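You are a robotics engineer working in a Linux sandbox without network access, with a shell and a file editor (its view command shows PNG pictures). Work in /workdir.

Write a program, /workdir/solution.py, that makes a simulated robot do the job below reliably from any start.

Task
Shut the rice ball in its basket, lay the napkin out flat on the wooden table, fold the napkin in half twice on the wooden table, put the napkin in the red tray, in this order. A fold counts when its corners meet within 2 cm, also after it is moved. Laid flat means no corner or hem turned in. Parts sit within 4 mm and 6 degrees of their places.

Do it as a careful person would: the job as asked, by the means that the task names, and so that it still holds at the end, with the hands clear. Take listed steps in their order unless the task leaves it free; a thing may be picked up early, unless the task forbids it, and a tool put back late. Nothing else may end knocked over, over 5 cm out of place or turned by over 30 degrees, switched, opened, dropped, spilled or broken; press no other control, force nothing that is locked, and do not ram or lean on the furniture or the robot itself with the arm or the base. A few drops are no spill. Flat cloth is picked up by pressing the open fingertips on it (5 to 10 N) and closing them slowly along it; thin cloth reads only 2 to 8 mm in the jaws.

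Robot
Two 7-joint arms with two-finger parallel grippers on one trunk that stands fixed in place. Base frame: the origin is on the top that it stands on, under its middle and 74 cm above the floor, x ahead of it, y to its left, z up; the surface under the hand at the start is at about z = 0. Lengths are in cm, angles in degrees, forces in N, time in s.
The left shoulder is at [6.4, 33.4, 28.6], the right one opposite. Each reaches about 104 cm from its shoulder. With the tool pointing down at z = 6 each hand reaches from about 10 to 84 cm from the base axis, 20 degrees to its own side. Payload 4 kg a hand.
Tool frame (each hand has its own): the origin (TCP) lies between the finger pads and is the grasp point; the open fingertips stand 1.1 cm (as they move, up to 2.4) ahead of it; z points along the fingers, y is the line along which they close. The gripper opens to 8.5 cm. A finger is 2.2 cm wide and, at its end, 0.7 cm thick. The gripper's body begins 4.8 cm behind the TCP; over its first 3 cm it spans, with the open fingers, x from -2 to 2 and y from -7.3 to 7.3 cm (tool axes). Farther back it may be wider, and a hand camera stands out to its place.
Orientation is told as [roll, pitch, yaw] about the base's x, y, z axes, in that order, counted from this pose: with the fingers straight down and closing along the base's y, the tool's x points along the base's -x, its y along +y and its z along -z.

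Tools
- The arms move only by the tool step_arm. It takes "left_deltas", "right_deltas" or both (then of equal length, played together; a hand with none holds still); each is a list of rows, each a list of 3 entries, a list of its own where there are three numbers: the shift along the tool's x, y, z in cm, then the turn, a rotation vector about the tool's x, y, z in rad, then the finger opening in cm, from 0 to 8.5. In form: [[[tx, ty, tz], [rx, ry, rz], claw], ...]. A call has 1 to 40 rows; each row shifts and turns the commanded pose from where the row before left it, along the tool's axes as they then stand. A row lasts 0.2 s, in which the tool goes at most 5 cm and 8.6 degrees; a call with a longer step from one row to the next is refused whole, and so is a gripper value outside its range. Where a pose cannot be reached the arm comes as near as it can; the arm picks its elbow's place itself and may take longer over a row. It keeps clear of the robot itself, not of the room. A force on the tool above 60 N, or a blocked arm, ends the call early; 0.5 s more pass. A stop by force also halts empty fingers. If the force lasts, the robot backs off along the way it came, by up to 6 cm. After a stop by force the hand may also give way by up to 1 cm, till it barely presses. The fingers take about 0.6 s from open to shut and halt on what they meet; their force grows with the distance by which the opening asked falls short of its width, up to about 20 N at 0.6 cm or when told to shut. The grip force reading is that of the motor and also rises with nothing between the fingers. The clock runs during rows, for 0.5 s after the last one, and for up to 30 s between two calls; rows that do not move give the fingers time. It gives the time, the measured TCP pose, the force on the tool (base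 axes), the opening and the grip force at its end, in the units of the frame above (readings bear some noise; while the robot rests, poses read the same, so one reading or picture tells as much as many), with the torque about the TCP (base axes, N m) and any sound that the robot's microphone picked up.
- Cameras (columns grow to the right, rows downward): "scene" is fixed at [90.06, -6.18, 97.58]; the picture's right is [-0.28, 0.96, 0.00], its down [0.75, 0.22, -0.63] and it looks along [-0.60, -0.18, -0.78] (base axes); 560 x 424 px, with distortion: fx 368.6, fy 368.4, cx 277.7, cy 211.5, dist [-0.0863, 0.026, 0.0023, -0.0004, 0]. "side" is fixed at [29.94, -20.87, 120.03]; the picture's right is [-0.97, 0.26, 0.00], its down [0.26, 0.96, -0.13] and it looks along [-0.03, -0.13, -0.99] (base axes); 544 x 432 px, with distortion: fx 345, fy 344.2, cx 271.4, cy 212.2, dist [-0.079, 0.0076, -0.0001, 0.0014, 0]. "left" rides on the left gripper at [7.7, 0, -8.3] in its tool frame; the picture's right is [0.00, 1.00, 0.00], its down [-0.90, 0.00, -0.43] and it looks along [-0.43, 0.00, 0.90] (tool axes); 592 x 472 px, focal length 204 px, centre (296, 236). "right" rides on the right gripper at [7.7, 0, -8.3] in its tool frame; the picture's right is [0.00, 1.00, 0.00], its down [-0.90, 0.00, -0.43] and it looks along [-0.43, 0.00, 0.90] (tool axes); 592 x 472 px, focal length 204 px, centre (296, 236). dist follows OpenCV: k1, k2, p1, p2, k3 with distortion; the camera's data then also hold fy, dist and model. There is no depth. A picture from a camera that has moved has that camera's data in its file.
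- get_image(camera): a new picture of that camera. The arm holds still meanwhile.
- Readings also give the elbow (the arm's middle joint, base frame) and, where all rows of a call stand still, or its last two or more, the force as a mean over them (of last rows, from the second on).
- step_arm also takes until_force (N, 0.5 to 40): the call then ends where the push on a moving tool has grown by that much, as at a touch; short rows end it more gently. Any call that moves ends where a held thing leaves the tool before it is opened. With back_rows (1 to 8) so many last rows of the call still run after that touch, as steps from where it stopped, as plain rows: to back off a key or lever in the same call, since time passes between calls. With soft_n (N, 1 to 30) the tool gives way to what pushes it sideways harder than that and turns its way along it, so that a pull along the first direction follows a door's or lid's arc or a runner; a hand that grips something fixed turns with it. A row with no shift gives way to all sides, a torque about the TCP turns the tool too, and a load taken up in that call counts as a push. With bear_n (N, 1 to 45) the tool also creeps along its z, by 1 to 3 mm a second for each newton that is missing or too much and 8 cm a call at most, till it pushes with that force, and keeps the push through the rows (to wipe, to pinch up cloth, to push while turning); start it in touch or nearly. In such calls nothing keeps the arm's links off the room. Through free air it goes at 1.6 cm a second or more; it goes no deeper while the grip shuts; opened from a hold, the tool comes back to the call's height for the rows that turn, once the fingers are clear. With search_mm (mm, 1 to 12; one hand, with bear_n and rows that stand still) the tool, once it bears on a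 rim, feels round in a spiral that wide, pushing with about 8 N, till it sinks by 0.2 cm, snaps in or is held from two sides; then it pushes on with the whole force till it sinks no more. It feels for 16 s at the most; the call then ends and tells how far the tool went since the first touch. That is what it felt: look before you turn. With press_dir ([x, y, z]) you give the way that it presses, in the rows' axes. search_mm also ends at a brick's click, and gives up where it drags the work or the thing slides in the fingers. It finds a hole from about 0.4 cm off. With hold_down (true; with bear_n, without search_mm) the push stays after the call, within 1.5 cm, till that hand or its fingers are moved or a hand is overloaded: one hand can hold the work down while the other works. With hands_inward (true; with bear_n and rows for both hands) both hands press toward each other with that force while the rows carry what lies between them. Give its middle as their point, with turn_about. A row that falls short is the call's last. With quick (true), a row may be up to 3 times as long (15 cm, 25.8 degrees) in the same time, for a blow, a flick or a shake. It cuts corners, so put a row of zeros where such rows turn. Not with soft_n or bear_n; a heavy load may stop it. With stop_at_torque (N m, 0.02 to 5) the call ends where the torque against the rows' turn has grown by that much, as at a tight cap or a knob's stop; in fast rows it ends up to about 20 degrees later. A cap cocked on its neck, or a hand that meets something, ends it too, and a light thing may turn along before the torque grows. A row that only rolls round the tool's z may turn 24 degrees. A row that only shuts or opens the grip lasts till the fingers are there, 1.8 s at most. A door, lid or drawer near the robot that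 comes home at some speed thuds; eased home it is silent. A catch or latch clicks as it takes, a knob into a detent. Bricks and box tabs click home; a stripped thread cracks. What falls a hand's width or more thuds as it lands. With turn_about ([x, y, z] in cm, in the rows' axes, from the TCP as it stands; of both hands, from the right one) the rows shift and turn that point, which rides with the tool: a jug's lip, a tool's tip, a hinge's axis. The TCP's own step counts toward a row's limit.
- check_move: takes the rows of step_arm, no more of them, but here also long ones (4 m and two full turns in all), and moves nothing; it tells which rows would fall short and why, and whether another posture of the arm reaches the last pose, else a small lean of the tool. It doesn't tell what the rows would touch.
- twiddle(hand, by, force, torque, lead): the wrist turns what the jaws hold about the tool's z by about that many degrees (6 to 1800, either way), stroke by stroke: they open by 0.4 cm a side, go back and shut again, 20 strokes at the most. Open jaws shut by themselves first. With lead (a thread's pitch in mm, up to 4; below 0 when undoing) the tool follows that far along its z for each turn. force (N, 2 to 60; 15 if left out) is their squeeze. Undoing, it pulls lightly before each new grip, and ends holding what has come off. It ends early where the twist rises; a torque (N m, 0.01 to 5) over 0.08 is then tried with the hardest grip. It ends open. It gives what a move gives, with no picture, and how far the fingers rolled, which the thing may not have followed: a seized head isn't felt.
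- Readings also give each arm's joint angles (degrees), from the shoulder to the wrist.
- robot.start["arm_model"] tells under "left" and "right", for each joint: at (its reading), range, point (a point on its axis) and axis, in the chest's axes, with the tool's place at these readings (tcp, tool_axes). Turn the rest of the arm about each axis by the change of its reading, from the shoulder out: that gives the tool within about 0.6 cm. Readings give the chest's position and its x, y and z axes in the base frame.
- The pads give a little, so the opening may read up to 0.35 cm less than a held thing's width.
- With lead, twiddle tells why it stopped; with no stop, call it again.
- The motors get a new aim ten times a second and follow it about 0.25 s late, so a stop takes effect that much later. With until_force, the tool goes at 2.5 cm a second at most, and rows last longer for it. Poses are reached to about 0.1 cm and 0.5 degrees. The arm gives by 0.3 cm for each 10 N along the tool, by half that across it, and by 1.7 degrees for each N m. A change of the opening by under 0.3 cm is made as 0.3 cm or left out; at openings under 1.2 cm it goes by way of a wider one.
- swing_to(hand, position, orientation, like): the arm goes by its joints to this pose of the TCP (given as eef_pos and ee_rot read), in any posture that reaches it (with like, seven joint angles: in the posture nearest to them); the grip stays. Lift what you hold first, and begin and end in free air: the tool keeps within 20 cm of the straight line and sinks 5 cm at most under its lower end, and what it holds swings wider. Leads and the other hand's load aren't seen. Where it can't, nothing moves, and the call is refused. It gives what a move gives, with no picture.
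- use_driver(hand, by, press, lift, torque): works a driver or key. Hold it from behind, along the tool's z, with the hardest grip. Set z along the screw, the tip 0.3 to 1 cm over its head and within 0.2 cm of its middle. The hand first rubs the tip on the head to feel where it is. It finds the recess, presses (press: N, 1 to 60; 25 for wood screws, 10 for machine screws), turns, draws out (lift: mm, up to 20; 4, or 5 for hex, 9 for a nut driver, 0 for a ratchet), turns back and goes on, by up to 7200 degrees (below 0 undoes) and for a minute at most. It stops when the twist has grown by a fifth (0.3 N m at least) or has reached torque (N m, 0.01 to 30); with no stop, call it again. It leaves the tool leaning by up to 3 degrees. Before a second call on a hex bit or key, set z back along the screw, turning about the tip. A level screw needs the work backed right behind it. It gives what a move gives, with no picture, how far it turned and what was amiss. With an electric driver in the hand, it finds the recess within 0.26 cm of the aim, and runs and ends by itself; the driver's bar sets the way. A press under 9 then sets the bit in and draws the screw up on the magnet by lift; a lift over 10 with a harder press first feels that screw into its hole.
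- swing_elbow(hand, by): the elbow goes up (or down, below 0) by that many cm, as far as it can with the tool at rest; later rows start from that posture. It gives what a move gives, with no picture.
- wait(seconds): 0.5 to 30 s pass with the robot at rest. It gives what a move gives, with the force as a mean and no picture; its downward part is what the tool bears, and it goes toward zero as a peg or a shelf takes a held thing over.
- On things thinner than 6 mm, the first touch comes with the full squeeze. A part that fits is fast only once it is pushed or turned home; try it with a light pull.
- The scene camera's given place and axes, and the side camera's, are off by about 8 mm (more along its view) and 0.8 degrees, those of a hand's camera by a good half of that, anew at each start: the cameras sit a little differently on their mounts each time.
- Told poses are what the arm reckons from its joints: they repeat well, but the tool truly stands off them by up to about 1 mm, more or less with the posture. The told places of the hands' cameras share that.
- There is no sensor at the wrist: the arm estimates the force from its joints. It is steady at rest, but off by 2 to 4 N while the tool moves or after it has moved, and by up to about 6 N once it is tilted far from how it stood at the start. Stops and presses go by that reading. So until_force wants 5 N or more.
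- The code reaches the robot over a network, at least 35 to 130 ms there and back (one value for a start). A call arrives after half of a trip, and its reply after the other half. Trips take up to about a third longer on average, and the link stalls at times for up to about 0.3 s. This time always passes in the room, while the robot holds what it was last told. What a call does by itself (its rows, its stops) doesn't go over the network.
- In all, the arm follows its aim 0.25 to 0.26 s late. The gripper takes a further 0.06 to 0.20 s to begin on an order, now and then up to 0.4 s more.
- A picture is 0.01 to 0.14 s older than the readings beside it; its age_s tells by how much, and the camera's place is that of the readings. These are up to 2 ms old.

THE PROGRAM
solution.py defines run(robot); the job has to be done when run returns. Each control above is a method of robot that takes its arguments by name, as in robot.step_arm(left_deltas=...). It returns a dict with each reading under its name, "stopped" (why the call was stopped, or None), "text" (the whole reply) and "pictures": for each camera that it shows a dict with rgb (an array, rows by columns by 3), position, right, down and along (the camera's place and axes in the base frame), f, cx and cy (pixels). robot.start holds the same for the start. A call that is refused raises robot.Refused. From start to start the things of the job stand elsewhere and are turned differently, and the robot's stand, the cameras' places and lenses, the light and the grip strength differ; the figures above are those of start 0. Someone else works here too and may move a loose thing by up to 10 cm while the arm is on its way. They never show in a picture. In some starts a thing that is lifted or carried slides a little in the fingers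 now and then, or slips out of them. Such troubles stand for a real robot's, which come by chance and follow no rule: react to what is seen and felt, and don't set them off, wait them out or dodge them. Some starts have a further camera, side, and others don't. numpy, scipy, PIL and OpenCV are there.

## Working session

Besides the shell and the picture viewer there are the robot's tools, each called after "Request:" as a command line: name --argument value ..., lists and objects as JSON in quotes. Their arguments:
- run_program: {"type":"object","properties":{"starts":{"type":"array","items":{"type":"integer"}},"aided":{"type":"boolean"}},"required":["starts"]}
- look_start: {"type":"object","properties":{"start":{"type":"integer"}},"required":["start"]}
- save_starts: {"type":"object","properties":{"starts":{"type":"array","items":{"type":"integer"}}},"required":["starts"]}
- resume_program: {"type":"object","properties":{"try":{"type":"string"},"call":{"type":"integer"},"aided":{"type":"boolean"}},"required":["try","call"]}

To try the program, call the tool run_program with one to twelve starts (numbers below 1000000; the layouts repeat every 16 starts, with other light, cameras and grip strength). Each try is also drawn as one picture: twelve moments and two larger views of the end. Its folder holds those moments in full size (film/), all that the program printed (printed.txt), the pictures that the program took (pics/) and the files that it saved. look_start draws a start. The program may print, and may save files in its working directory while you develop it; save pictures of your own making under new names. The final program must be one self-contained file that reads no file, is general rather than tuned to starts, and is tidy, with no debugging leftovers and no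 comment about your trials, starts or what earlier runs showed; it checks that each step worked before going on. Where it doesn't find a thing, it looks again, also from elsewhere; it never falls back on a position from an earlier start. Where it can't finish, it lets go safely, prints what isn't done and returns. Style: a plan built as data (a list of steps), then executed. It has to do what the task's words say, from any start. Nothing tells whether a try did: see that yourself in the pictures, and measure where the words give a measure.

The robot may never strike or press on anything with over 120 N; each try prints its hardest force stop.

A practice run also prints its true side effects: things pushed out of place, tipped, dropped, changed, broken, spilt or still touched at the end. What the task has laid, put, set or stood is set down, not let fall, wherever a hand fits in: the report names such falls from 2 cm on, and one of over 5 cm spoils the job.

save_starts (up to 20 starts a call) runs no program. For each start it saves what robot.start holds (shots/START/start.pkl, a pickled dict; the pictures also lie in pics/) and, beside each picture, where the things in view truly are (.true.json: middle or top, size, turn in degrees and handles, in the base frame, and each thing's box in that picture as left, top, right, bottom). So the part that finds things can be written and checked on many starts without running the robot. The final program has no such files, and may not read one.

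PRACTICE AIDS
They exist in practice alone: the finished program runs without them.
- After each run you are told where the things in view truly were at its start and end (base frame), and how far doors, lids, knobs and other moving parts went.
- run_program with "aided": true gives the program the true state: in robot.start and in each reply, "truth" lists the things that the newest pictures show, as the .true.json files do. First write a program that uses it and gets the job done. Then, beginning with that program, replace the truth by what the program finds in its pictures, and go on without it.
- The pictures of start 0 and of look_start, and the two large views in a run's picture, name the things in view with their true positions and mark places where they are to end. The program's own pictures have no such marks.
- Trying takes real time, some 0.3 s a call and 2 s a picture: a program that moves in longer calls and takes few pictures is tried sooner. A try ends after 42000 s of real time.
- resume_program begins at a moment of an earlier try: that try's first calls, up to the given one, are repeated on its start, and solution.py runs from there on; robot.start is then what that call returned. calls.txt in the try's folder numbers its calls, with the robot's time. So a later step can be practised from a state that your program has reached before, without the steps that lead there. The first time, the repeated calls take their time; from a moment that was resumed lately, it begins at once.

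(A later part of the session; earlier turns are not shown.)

View /workdir/v/b.png

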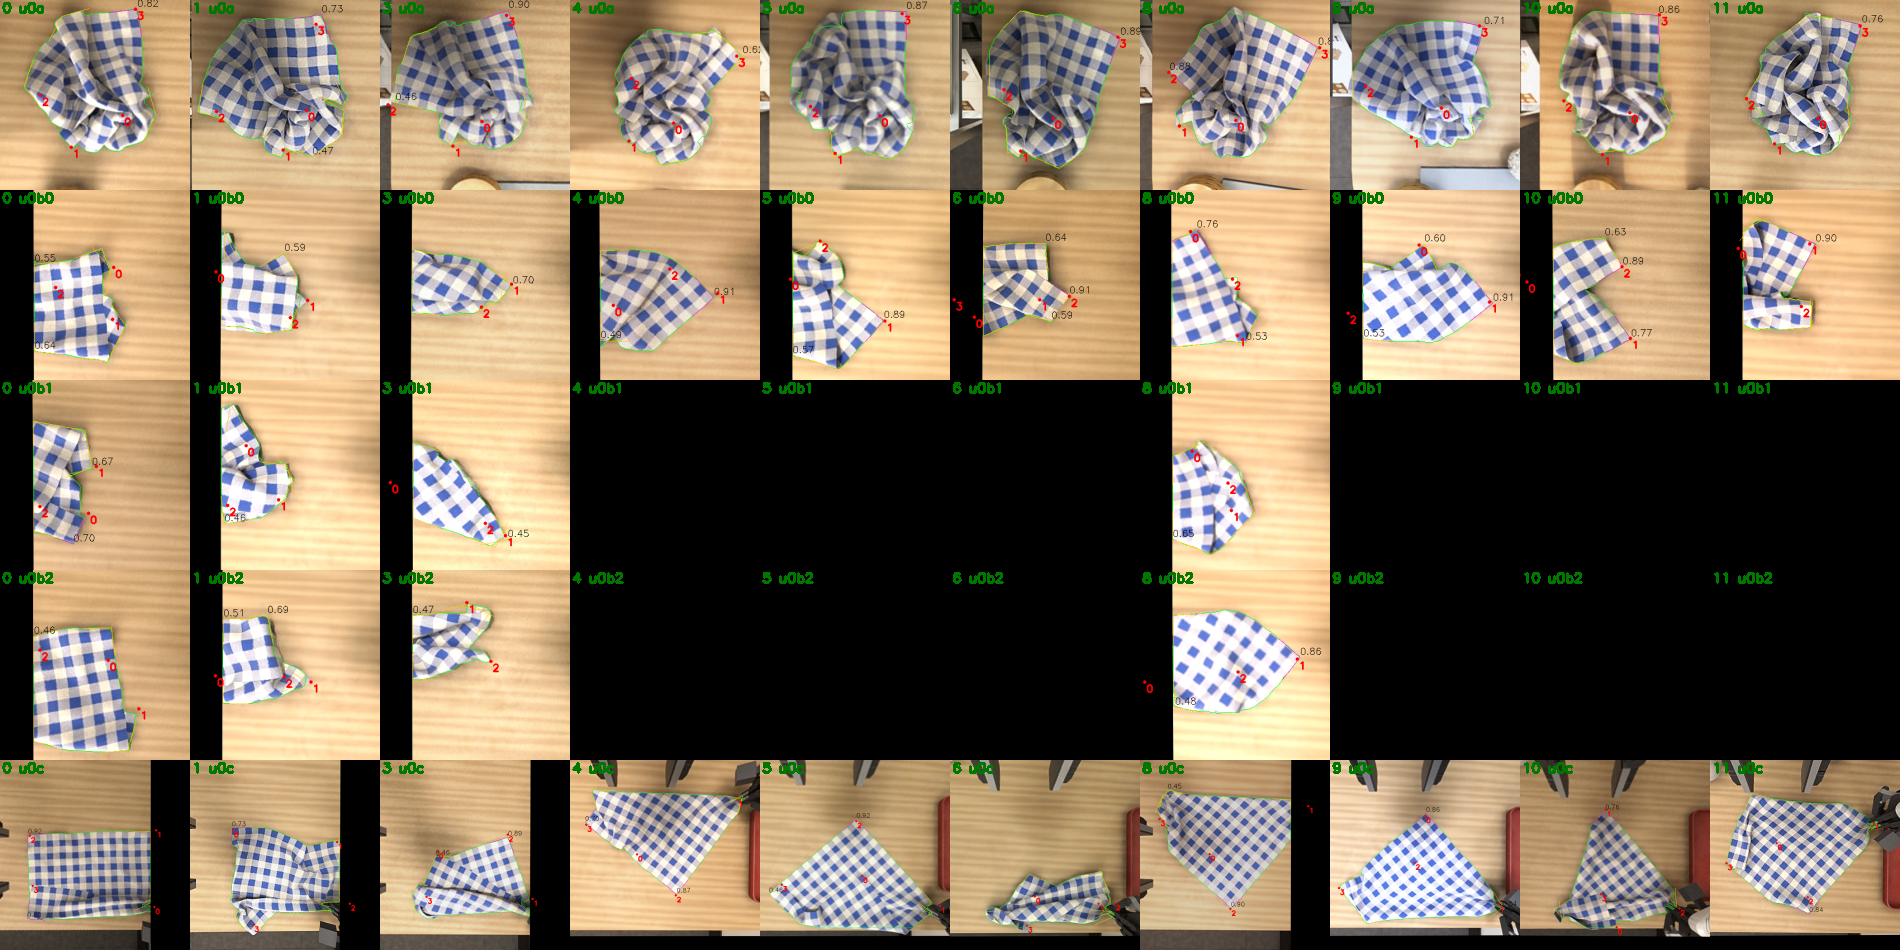

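```bash
cd /workdir && ls -la . src dev runs && nproc && free -g
```

```text
.:
total 92
drwxr-xr-x 10 agent agent  4096 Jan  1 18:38 .
drwxr-xr-x 22 root  root   4096 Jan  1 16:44 ..
drwxr-xr-x  2 agent agent  4096 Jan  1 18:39 __pycache__
drwxr-xr-x  2 agent agent  4096 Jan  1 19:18 dev
-rw-r--r--  1 agent agent   703 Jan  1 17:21 mont.py
drwxr-xr-x  2 agent agent  4096 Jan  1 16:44 pics
drwxr-xr-x 41 agent agent  4096 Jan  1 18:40 runs
drwxr-xr-x 22 agent agent  4096 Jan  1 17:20 shots
-rw-r--r--  1 agent agent 38321 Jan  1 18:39 solution.py
drwxr-xr-x  2 agent agent  4096 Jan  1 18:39 src
drwxr-xr-x  3 agent agent  4096 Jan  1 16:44 start0
-rw-r--r--  1 agent agent   746 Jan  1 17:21 summ.py
drwxr-xr-x  2 agent agent  4096 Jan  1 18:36 v

dev:
total 116
drwxr-xr-x  2 agent agent  4096 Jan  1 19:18 .
drwxr-xr-x 10 agent agent  4096 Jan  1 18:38 ..
-rwxr-xr-x  1 agent agent   194 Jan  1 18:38 build.sh
-rw-r--r--  1 agent agent   916 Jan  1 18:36 draw.py
-rw-r--r--  1 agent agent  1288 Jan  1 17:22 e1.py
-rw-r--r--  1 agent agent   845 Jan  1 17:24 e2.py
-rw-r--r--  1 agent agent  1460 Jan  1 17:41 e3.py
-rw-r--r--  1 agent agent  2675 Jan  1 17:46 e4.py
-rw-r--r--  1 agent agent  1337 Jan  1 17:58 e5.py
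-rw-r--r--  1 agent agent  2070 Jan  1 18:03 e6.py
-rw-r--r--  1 agent agent  2435 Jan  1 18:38 e7.py
-rw-r--r--  1 agent agent  2529 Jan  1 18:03 hooks.py
-rw-r--r--  1 agent agent  7300 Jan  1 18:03 k0.py
-rw-r--r--  1 agent agent 13542 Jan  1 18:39 k1.py
-rwxr-xr-x  1 agent agent   146 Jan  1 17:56 lg.sh
-rw-r--r--  1 agent agent  3951 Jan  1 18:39 mock.py
-rwxr-xr-x  1 agent agent   708 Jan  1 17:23 pm.py
-rwxr-xr-x  1 agent agent   215 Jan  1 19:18 sum.sh
-rw-r--r--  1 agent agent   591 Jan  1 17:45 t1.py
-rw-r--r--  1 agent agent   790 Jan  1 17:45 t2.py
-rw-r--r--  1 agent agent   580 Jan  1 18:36 t3.py
-rw-r--r--  1 agent agent  5167 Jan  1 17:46 vis0.py
-rw-r--r--  1 agent agent  7150 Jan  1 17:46 x0.py

runs:
total 164
drwxr-xr-x 41 agent agent 4096 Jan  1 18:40 .
drwxr-xr-x 10 agent agent 4096 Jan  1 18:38 ..
drwxr-xr-x  4 agent agent 4096 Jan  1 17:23 002_start0
drwxr-xr-x  4 agent agent 4096 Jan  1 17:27 003_start0
drwxr-xr-x  4 agent agent 4096 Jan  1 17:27 003_start1
drwxr-xr-x  4 agent agent 4096 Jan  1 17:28 003_start2
drwxr-xr-x  4 agent agent 4096 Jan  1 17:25 003_start3
drwxr-xr-x  4 agent agent 4096 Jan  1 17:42 004_start0
drwxr-xr-x  4 agent agent 4096 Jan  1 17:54 005_start0
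drwxr-xr-x  4 agent agent 4096 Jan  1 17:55 005_start1
drwxr-xr-x  4 agent agent 4096 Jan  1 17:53 005_start10
drwxr-xr-x  4 agent agent 4096 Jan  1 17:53 005_start3
drwxr-xr-x  4 agent agent 4096 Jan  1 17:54 005_start5
drwxr-xr-x  4 agent agent 4096 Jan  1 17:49 005_start6
drwxr-xr-x  4 agent agent 4096 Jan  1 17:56 005_start7
drwxr-xr-x  4 agent agent 4096 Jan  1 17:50 005_start8
drwxr-xr-x  4 agent agent 4096 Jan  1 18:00 006_start0
drwxr-xr-x  4 agent agent 4096 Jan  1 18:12 007_start0
drwxr-xr-x  4 agent agent 4096 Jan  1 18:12 007_start1
drwxr-xr-x  4 agent agent 4096 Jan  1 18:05 007_start10
drwxr-xr-x  4 agent agent 4096 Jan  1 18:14 007_start12
drwxr-xr-x  4 agent agent 4096 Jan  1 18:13 007_start13
drwxr-xr-x  4 agent agent 4096 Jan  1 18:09 007_start14
drwxr-xr-x  4 agent agent 4096 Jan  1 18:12 007_start15
drwxr-xr-x  4 agent agent 4096 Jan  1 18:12 007_start3
drwxr-xr-x  4 agent agent 4096 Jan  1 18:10 007_start5
drwxr-xr-x  4 agent agent 4096 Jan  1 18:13 007_start6
drwxr-xr-x  4 agent agent 4096 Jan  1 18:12 007_start7
drwxr-xr-x  4 agent agent 4096 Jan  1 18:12 007_start8
drwxr-xr-x  4 agent agent 4096 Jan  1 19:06 008_start0
drwxr-xr-x  4 agent agent 4096 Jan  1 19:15 008_start1
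drwxr-xr-x  4 agent agent 4096 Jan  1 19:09 008_start10
drwxr-xr-x  4 agent agent 4096 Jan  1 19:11 008_start11
drwxr-xr-x  4 agent agent 4096 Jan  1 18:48 008_start2
drwxr-xr-x  4 agent agent 4096 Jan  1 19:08 008_start3
drwxr-xr-x  4 agent agent 4096 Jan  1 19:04 008_start4
drwxr-xr-x  4 agent agent 4096 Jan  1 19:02 008_start5
drwxr-xr-x  4 agent agent 4096 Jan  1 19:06 008_start6
drwxr-xr-x  4 agent agent 4096 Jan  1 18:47 008_start7
drwxr-xr-x  4 agent agent 4096 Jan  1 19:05 008_start8
drwxr-xr-x  4 agent agent 4096 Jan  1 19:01 008_start9

src:
total 36
drwxr-xr-x  2 agent agent 4096 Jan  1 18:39 .
drwxr-xr-x 10 agent agent 4096 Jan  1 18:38 ..
-rw-r--r--  1 agent agent 2348 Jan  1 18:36 10_geometry.py
-rw-r--r--  1 agent agent 7845 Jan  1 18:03 20_rig.py
-rw-r--r--  1 agent agent 4388 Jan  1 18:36 30_views.py
-rw-r--r--  1 agent agent 4318 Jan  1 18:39 35_cloth_view.py
2
               total        used        free      shared  buff/cache   available
Mem:               3           0           3           0           0           3
Swap:              0           0           0
```

```bash
cd /workdir && cat src/10_geometry.py src/20_rig.py
```

```text
from collections import namedtuple

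import cv2
import numpy as np
from scipy.ndimage import gaussian_filter1d, maximum_filter1d
from scipy.optimize import least_squares
from scipy.spatial.transform import Rotation

# ---------------------------------------------------------------- geometry

HANDS = ("left", "right")
TOOL_DOWN = np.diag([-1.0, 1.0, -1.0])
CAMERA_ON_TOOL = np.array([7.7, 0.0, -8.3])
WRIST_TO_TCP = 31.0
SHUT_TIP = 2.45          # how far the shut fingertips stand ahead of the TCP
FINGER_WIDTH = 2.2
FINGER_THICKNESS = 0.7


class Failed(Exception):
    """A step cannot be finished."""


def unit(v):
    v = np.asarray(v, float)
    return v / (np.linalg.norm(v) + 1e-12)


def dist(a, b):
    return float(np.linalg.norm(np.asarray(a, float) - np.asarray(b, float)))


def heading(v):
    return float(np.degrees(np.arctan2(v[1], v[0])))


def toward(degrees):
    return np.array([np.cos(np.radians(degrees)), np.sin(np.radians(degrees))])


def left_of(v):
    return np.array([-v[1], v[0]])


def cross(a, b):
    return a[..., 0] * b[..., 1] - a[..., 1] * b[..., 0]


def wrap(angle, period=360.0):
    return (angle + period / 2) % period - period / 2


class Pose(namedtuple("Pose", "p yaw lean")):
    """TCP place, heading, and the fingers' lean as a level vector in degrees."""

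    @property
    def axes(self):
        tip = Rotation.from_rotvec([self.lean[1], -self.lean[0], 0.0], degrees=True)
        return (tip * Rotation.from_euler("z", self.yaw, degrees=True)).as_matrix() @ TOOL_DOWN

    @property
    def camera(self):
        return self.p + self.axes @ CAMERA_ON_TOOL

    @property
    def tips(self):
        return self.p + self.axes[:, 2] * SHUT_TIP

    def shifted(self, xy=(0.0, 0.0), z=0.0):
        return self._replace(p=self.p + np.r_[xy, z])

    def at_height(self, z):
        return self._replace(p=np.r_[self.p[:2], z])


def pose(xy, z, yaw, lean=(0.0, 0.0)):
    return Pose(np.r_[np.asarray(xy, float)[:2], z], float(yaw), np.asarray(lean, float))


def tip_pose(xy, height, yaw, lean=(0.0, 0.0)):
    """The pose that has the shut fingertips over xy, that high above the table."""
    at = pose(xy, height, yaw, lean)
    edge = FINGER_WIDTH / 2 * abs(at.axes[2, 0]) + FINGER_THICKNESS * abs(at.axes[2, 1])
    return at._replace(p=at.p - at.axes[:, 2] * SHUT_TIP + [0.0, 0.0, edge])


# ---------------------------------------------------------------- the arms

class Arm:
    """Kinematics of one arm, from the model that the robot reports."""

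    def __init__(self, start, hand):
        model = start["arm_model"][hand]
        origin, frame = np.array(start["chest position"]), np.array(start["chest axes"])
        self.zero = np.array(model["at"], float)
        self.points = origin + np.array(model["point"]) @ frame
        self.axes = np.array([unit(a) for a in np.array(model["axis"]) @ frame])
        self.tcp = origin + np.array(model["tcp"]) @ frame
        self.tool = (np.array(model["tool_axes"]) @ frame).T
        self.base = self.points[0, :2]
        self.shoulder = np.r_[self.base, self.points[1, 2]]

    def forward(self, joints):
        turn, shift = np.eye(3), np.zeros(3)
        steps = Rotation.from_rotvec(self.axes * (joints - self.zero)[:, None], degrees=True)
        for step, point in zip(steps.as_matrix(), self.points):
            shift = shift + turn @ (point - step @ point)
            turn = turn @ step
        return turn @ self.tcp + shift, turn @ self.tool

    def bearing(self, p):
        return heading(np.asarray(p)[:2] - self.base)

    def unwind(self, at):
        """The same pose, its heading counted within the range of the last joint."""
        bearing = self.bearing(at.p - at.axes[:, 2] * WRIST_TO_TCP)
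        return at._replace(yaw=bearing + (at.yaw - bearing) % 360.0)

    def wrist_room(self, at):
        """Degrees left before the last joint's stop; the heading is taken as it is counted."""
        bearing = self.bearing(at.p - at.axes[:, 2] * WRIST_TO_TCP)
        return 175.0 - abs(at.yaw - bearing - 180.0)

    def stretch(self, at):
        return dist(at.p - at.axes[:, 2] * WRIST_TO_TCP, self.shoulder)

    def upright_posture(self, at):
        """Joint angles for a pose with the elbow straight above the line to the hand."""
        at = self.unwind(at)
        sense = self.axes[0, 2]
        bearing = self.bearing(at.p)
        guess = [sense * bearing, 25.0, 95.0, 0.0, 60.0, sense * (at.yaw - bearing - 180.0)]
        goal = at.axes

        def miss(free):
            p, axes = self.forward(np.insert(free, 2, 0.0))
            return np.r_[p - at.p, 20.0 * Rotation.from_matrix(axes @ goal.T).as_rotvec()]

        return np.insert(least_squares(miss, guess, max_nfev=30).x, 2, 0.0)


class Rig:
    """Moves the hands through poses in the base frame and keeps the last readings."""

    def __init__(self, robot):
        self.robot = robot
        self.state = robot.start
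        self.arms = {h: Arm(robot.start, h) for h in HANDS}
        self.asked = {h: min(8.5, self.gap(h)) if self.gap(h) > 1.0 else 0.0 for h in HANDS}

    def gap(self, hand):
        return self.state[hand + "_finger_gap"]

    def force(self, hand):
        return np.array(self.state.get(hand + "_mean force", self.state[hand + "_force"]))

    def pose(self, hand):
        turn = Rotation.from_euler("xyz", self.state[hand + "_ee_rot"], degrees=True)
        down = turn.apply([0.0, 0.0, -1.0])
        lean = unit(down[:2]) * np.degrees(np.arccos(np.clip(-down[2], -1.0, 1.0)))
        level = Rotation.from_rotvec([lean[1], -lean[0], 0.0], degrees=True).inv() * turn
        at = Pose(np.array(self.state[hand + "_eef_pos"], float), heading(level.apply([1, 0, 0])), lean)
        arm = self.arms[hand]
        counted = arm.bearing(at.p) + 180.0 + arm.axes[0, 2] * self.state[hand + "_joint angles"][6]
        return at._replace(yaw=counted + wrap(at.yaw - counted))

    def picture(self, camera):
        return self.robot.get_image(camera=camera)["pictures"][camera]

    def wait(self, seconds):
        self.state = self.robot.wait(seconds=seconds)

    def play(self, rows, **options):
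        """Runs rows for one or both hands; tells whether they ran without a stop."""
        count = len(next(iter(rows.values())))
        for i in range(0, count, 40):
            part = {h + "_deltas": r[i:i + 40] for h, r in rows.items()}
            self.state = self.robot.step_arm(**part, **options)
            if self.state["stopped"]:
                return False
        return True

    def fingers(self, hands, gaps, **options):
        """Steps the fingers through the given openings with the hands at rest."""
        for hand in hands:
            self.asked[hand] = float(gaps[-1])
        rows = [[[0.0] * 3, [0.0] * 3, float(g)] for g in gaps]
        return self.play({h: rows for h in hands}, **options)

    def rows(self, ways, speed):
        """Rows along waypoints, in step for all hands given and eased at both ends."""
        knots = {h: np.array([np.r_[w.p, w.yaw, w.lean] for w in [self.pose(h)] + list(way)])
                 for h, way in ways.items()}
        legs = 1e-3
        for k in knots.values():
            d = np.diff(k, axis=0)
            shift = np.linalg.norm(d[:, :3], axis=1) / speed
            turn = np.linalg.norm(d[:, 3:], axis=1) / 8.0
            legs = np.maximum(legs, np.maximum(shift, turn))
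        marks = np.r_[0.0, np.cumsum(legs)]
        count = 1
        while True:
            pace = np.minimum(np.minimum(np.arange(count), np.arange(count)[::-1]) + 1, 3) / 3.0
            if pace.sum() >= marks[-1]:
                break
            count += 1
        along = np.r_[0.0, np.cumsum(pace)] / pace.sum() * marks[-1]
        rows = {}
        for hand, k in knots.items():
            line = np.array([np.interp(along, marks, column) for column in k.T]).T
            poses = [Pose(v[:3], v[3], v[4:]) for v in line]
            rows[hand] = [[(a.axes.T @ (b.p - a.p)).tolist(),
                           Rotation.from_matrix(a.axes.T @ b.axes).as_rotvec().tolist(),
                           self.asked[hand]] for a, b in zip(poses, poses[1:])]
        return rows

    def arrived(self, hand, goal):
        now = self.pose(hand)
        return dist(now.p, goal.p) < 1.0 and np.trace(now.axes.T @ goal.axes) > 2.99

    def sweep(self, ways, speed=4.0, gap=None, **options):
        """Moves through waypoints (speed in cm a row); tells whether the hands arrived."""
        if gap is not None:
            self.asked.update({h: float(gap) for h in ways})
        self.play(self.rows(ways, speed), **options)
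        return all(self.arrived(h, way[-1]) for h, way in ways.items())

    def go(self, hand, *way, **options):
        return self.sweep({hand: way}, **options)

    def elbow_sag(self, hand):
        """How far the elbow stands off the upright plane through shoulder and wrist."""
        arm, now = self.arms[hand], self.pose(hand)
        out = unit((now.p - now.axes[:, 2] * WRIST_TO_TCP)[:2] - arm.base)
        return abs(cross(out, np.array(self.state[hand + "_elbow"][:2]) - arm.base))

    def raise_elbow(self, hand):
        if self.elbow_sag(hand) > 9.0:
            self.state = self.robot.swing_elbow(hand=hand, by=20.0)

    def travel(self, hand, goal, gap=None, over=14.0):
        """Takes an empty hand to a pose through free air, with its elbow upright."""
        arm, now = self.arms[hand], self.pose(hand)
        goal = arm.unwind(goal)
        top = goal.at_height(max(goal.p[2], over))
        way = [now.at_height(over)] if now.p[2] < over - 1.0 else []
        if abs(top.yaw - now.yaw) > 100.0 or self.elbow_sag(hand) > 12.0:
            if way:
                self.go(hand, *way)
            way = []
            turn = Rotation.from_matrix(top.axes @ TOOL_DOWN).as_euler("xyz", degrees=True)
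            try:
                self.state = self.robot.swing_to(hand=hand, position=top.p.tolist(), orientation=turn.tolist(),
                                                 like=arm.upright_posture(top).tolist())
            except self.robot.Refused:
                pass
        return self.go(hand, *way, top, goal, speed=4.8, gap=gap)
```

```bash
cd /workdir && cat src/30_views.py src/35_cloth_view.py
```

```text
# ---------------------------------------------------------------- pictures

def camera_axes(picture):
    return np.array([picture["right"], picture["down"], picture["along"]], float)


def project(picture, points):
    """Pixels of points in the base frame."""
    q = (np.asarray(points, float) - picture["position"]) @ camera_axes(picture).T
    depth = np.maximum(q[..., 2], 1e-3)
    x, y = q[..., 0] / depth, q[..., 1] / depth
    if "dist" in picture:
        k1, k2, p1, p2, k3 = picture["dist"]
        r2 = np.minimum(x * x + y * y, 2.0)
        k = 1 + r2 * (k1 + r2 * (k2 + r2 * k3))
        x, y = (x * k + 2 * p1 * x * y + p2 * (r2 + 2 * x * x),
                y * k + p1 * (r2 + 2 * y * y) + 2 * p2 * x * y)
    return np.stack([picture["f"] * x + picture["cx"],
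                     picture.get("fy", picture["f"]) * y + picture["cy"]], -1)


def sample(image, pixels):
    pixels = np.asarray(pixels, np.float32)
    flat = pixels.reshape(-1, pixels.shape[-2], 2) if pixels.ndim > 2 else pixels.reshape(1, -1, 2)
    values = cv2.remap(image, flat[..., 0], flat[..., 1], cv2.INTER_LINEAR, borderMode=cv2.BORDER_REPLICATE)
    return values.reshape(pixels.shape[:-1] + image.shape[2:])


class TopView:
    """A picture redrawn as seen from straight above, for what lies at one height."""

    def __init__(self, picture, centre, half, z=0.1, step=0.1):
        self.step = step
        self.origin = np.asarray(centre, float)[:2] - half
        rows, columns = np.mgrid[0:int(2 * half / step), 0:int(2 * half / step)]
        self.grid = self.origin + np.stack([rows, columns], -1) * step
        pixels = project(picture, np.dstack([self.grid, np.full(rows.shape, z)])).astype(np.float32)
        height, width = picture["rgb"].shape[:2]
        self.seen = ((pixels > 0) & (pixels < [width - 1, height - 1])).all(-1)
        self.rgb = cv2.remap(picture["rgb"], pixels[..., 0], pixels[..., 1], cv2.INTER_CUBIC)
        smooth = cv2.GaussianBlur(self.rgb.astype(np.float32), (0, 0), 1.0) + 6.0
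        self.light = smooth.mean(-1)
        self.warmth = np.log(smooth[..., 0] / smooth[..., 2])
        self.redness = np.log(smooth[..., 0] / smooth[..., 1])

    def place(self, pixels):
        return self.origin + np.asarray(pixels, float)[..., ::-1] * self.step

    def pixels(self, places):
        return ((np.asarray(places, float)[..., :2] - self.origin) / self.step)[..., ::-1]

    def at(self, image, places):
        return sample(image, self.pixels(places))

    def morph(self, mask, operation, radius):
        disc = cv2.getStructuringElement(cv2.MORPH_ELLIPSE, (2 * max(1, round(radius / self.step)) + 1,) * 2)
        return cv2.morphologyEx(mask.astype(np.uint8), operation, disc) > 0

    def distance_from(self, mask):
        return cv2.distanceTransform((~mask).astype(np.uint8), cv2.DIST_L2, 5) * self.step

    def outline(self, mask):
        """The border of the mask's largest part, anticlockwise, a point every millimetre."""
        contours = cv2.findContours(mask.astype(np.uint8), cv2.RETR_EXTERNAL, cv2.CHAIN_APPROX_NONE)[0]
        points = self.place(max(contours, key=cv2.contourArea)[:, 0])
        if cross(points, np.roll(points, -1, 0)).sum() < 0:
            points = points[::-1]
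        points = gaussian_filter1d(points, 1.5, axis=0, mode="wrap")
        points = np.vstack([points, points[:1]])
        run = np.r_[0.0, np.cumsum(np.linalg.norm(np.diff(points, axis=0), axis=1))]
        marks = np.arange(0.0, run[-1], 0.1)
        return np.c_[np.interp(marks, run, points[:, 0]), np.interp(marks, run, points[:, 1])]


def filled_part(mask, weights):
    """The connected part of the mask that holds most of the weights, holes filled."""
    count, labels = cv2.connectedComponents(mask.astype(np.uint8))
    part = np.zeros(mask.shape, np.uint8)
    if count > 1:
        best = 1 + np.argmax(np.bincount(labels.ravel(), weights.ravel(), count)[1:])
        contours = cv2.findContours((labels == best).astype(np.uint8), cv2.RETR_EXTERNAL, cv2.CHAIN_APPROX_NONE)[0]
        cv2.drawContours(part, contours, -1, 1, -1)
    return part > 0


def fit_line(points):
    """A point on the line through the points, and its direction from first to last."""
    middle = points.mean(0)
    way = np.linalg.svd(points - middle, full_matrices=False)[2][0]
    return middle, way if way @ (points[-1] - points[0]) > 0 else -way


# ---------------------------------------------------------------- seeing the napkin

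NAPKIN = 35.0            # side of the napkin
CHECK = NAPKIN / 20      # side of one of its checks

# u and v run along the two edges; match tells how well the checks fit a true corner that lies
# flat, and blue which of the two edges has a blue stripe along it.
Corner = namedtuple("Corner", "tip u v match blue")


class Cloth:
    """The napkin as one top view shows it."""

    def __init__(self, view, mask):
        self.view, self.mask = view, mask
        self.outline = view.outline(mask)
        self.area = mask.sum() * view.step ** 2
        self.middle = view.grid[mask].mean(0)
        self.depth = view.distance_from(~mask)
        self.corners = sorted(self.find_corners(), key=lambda c: -c.match)

    @classmethod
    def find(cls, view, allowed):
        """The blue checks and the pale ones among them, told from the wood by their colour."""
        usable = view.seen & allowed
        lit = usable & (view.light > 45)
        if lit.sum() < 500:
            return None
        wood = np.percentile(view.warmth[lit], 85)
        blue = view.morph(usable & (view.warmth < wood - 0.95) & (view.rgb[..., 2] > 45), cv2.MORPH_OPEN, 0.2)
        if blue.sum() * view.step ** 2 < 12.0:
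            return None
        away = view.distance_from(blue)
        core = view.morph(blue, cv2.MORPH_CLOSE, 2.0)
        white = np.percentile(view.warmth[core], 85)
        around = (lit & (away > 3.5) & (away < 8.0) & (abs(view.warmth - wood) < 0.3)).astype(np.float32)
        window = (int(20 / view.step),) * 2
        local = (cv2.blur(view.warmth * around, window) + 1e-3 * wood) / (cv2.blur(around, window) + 1e-3)
        bright = view.light > 0.3 * np.percentile(view.light[core], 85)
        pale = usable & (view.warmth < (white + local) / 2) & (away < 3.2) & (bright | core)
        mask = filled_part(view.morph(pale, cv2.MORPH_OPEN, 0.2), blue)
        return cls(view, mask) if mask.sum() * view.step ** 2 > 60.0 else None

    def inside(self, places):
        """How far inside the outline the places lie."""
        return self.view.at(self.depth, places)

    def weave(self, tip, u, v, size=5.2):
        """How well the checks fit those of a corner at tip, and which edges are blue."""
        a, b = np.meshgrid(*[np.arange(0.3, size, 0.2)] * 2, indexing="ij")
        seen = -self.view.at(self.view.warmth, tip + a[..., None] * u + b[..., None] * v)
        seen = unit(seen - seen.mean())
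        fits = []
        for blue in ((0, 0), (0, 1), (1, 0), (1, 1)):
            p, q = (b // CHECK + blue[0]) % 2, (a // CHECK + blue[1]) % 2
            model = 0.25 * (p + q) + 0.5 * p * q
            fits.append((float((unit(model - model.mean()) * seen).sum()), blue))
        return max(fits)

    def find_corners(self):
        line, count = self.outline, len(self.outline)
        ahead, behind = np.roll(line, -25, 0) - line, line - np.roll(line, 25, 0)
        turn = np.degrees(np.arctan2(cross(behind, ahead), (behind * ahead).sum(1)))
        for i in np.flatnonzero((turn > 45) & (turn == maximum_filter1d(turn, 31, mode="wrap"))):
            a, u = fit_line(line[(i + np.arange(6, 50)) % count])
            b, v = fit_line(line[(i - np.arange(6, 50)) % count])
            angle = np.degrees(np.arctan2(cross(u, v), u @ v))
            if 25 < angle < 140:
                tip = a + u * cross(b - a, v) / cross(u, v)
                tip = tip if dist(tip, line[i]) < 1.0 else line[i]
                match, blue = self.weave(tip, u, v)
                yield Corner(tip, u, v, match - max(0.0, abs(angle - 90) - 28) / 100, blue)

    def quad(self):
        """The four points of the outline that span the most, anticlockwise."""
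        points = self.outline[::2]
        hull = points[np.sort(cv2.convexHull(points.astype(np.float32), returnPoints=False)[:, 0])]
        across = hull[None] - hull[:, None]
        sides = cross(across[:, :, None], across[:, None, :])
        i, k = np.unravel_index(np.argmax(sides.max(2) - sides.min(2)), sides.shape[:2])
        return hull[[i, sides[i, k].argmin(), k, sides[i, k].argmax()]]

    def corner_at(self, point, within=1.5):
        near = [c for c in self.corners if dist(c.tip, point) < within]
        return near[0] if near else None
```

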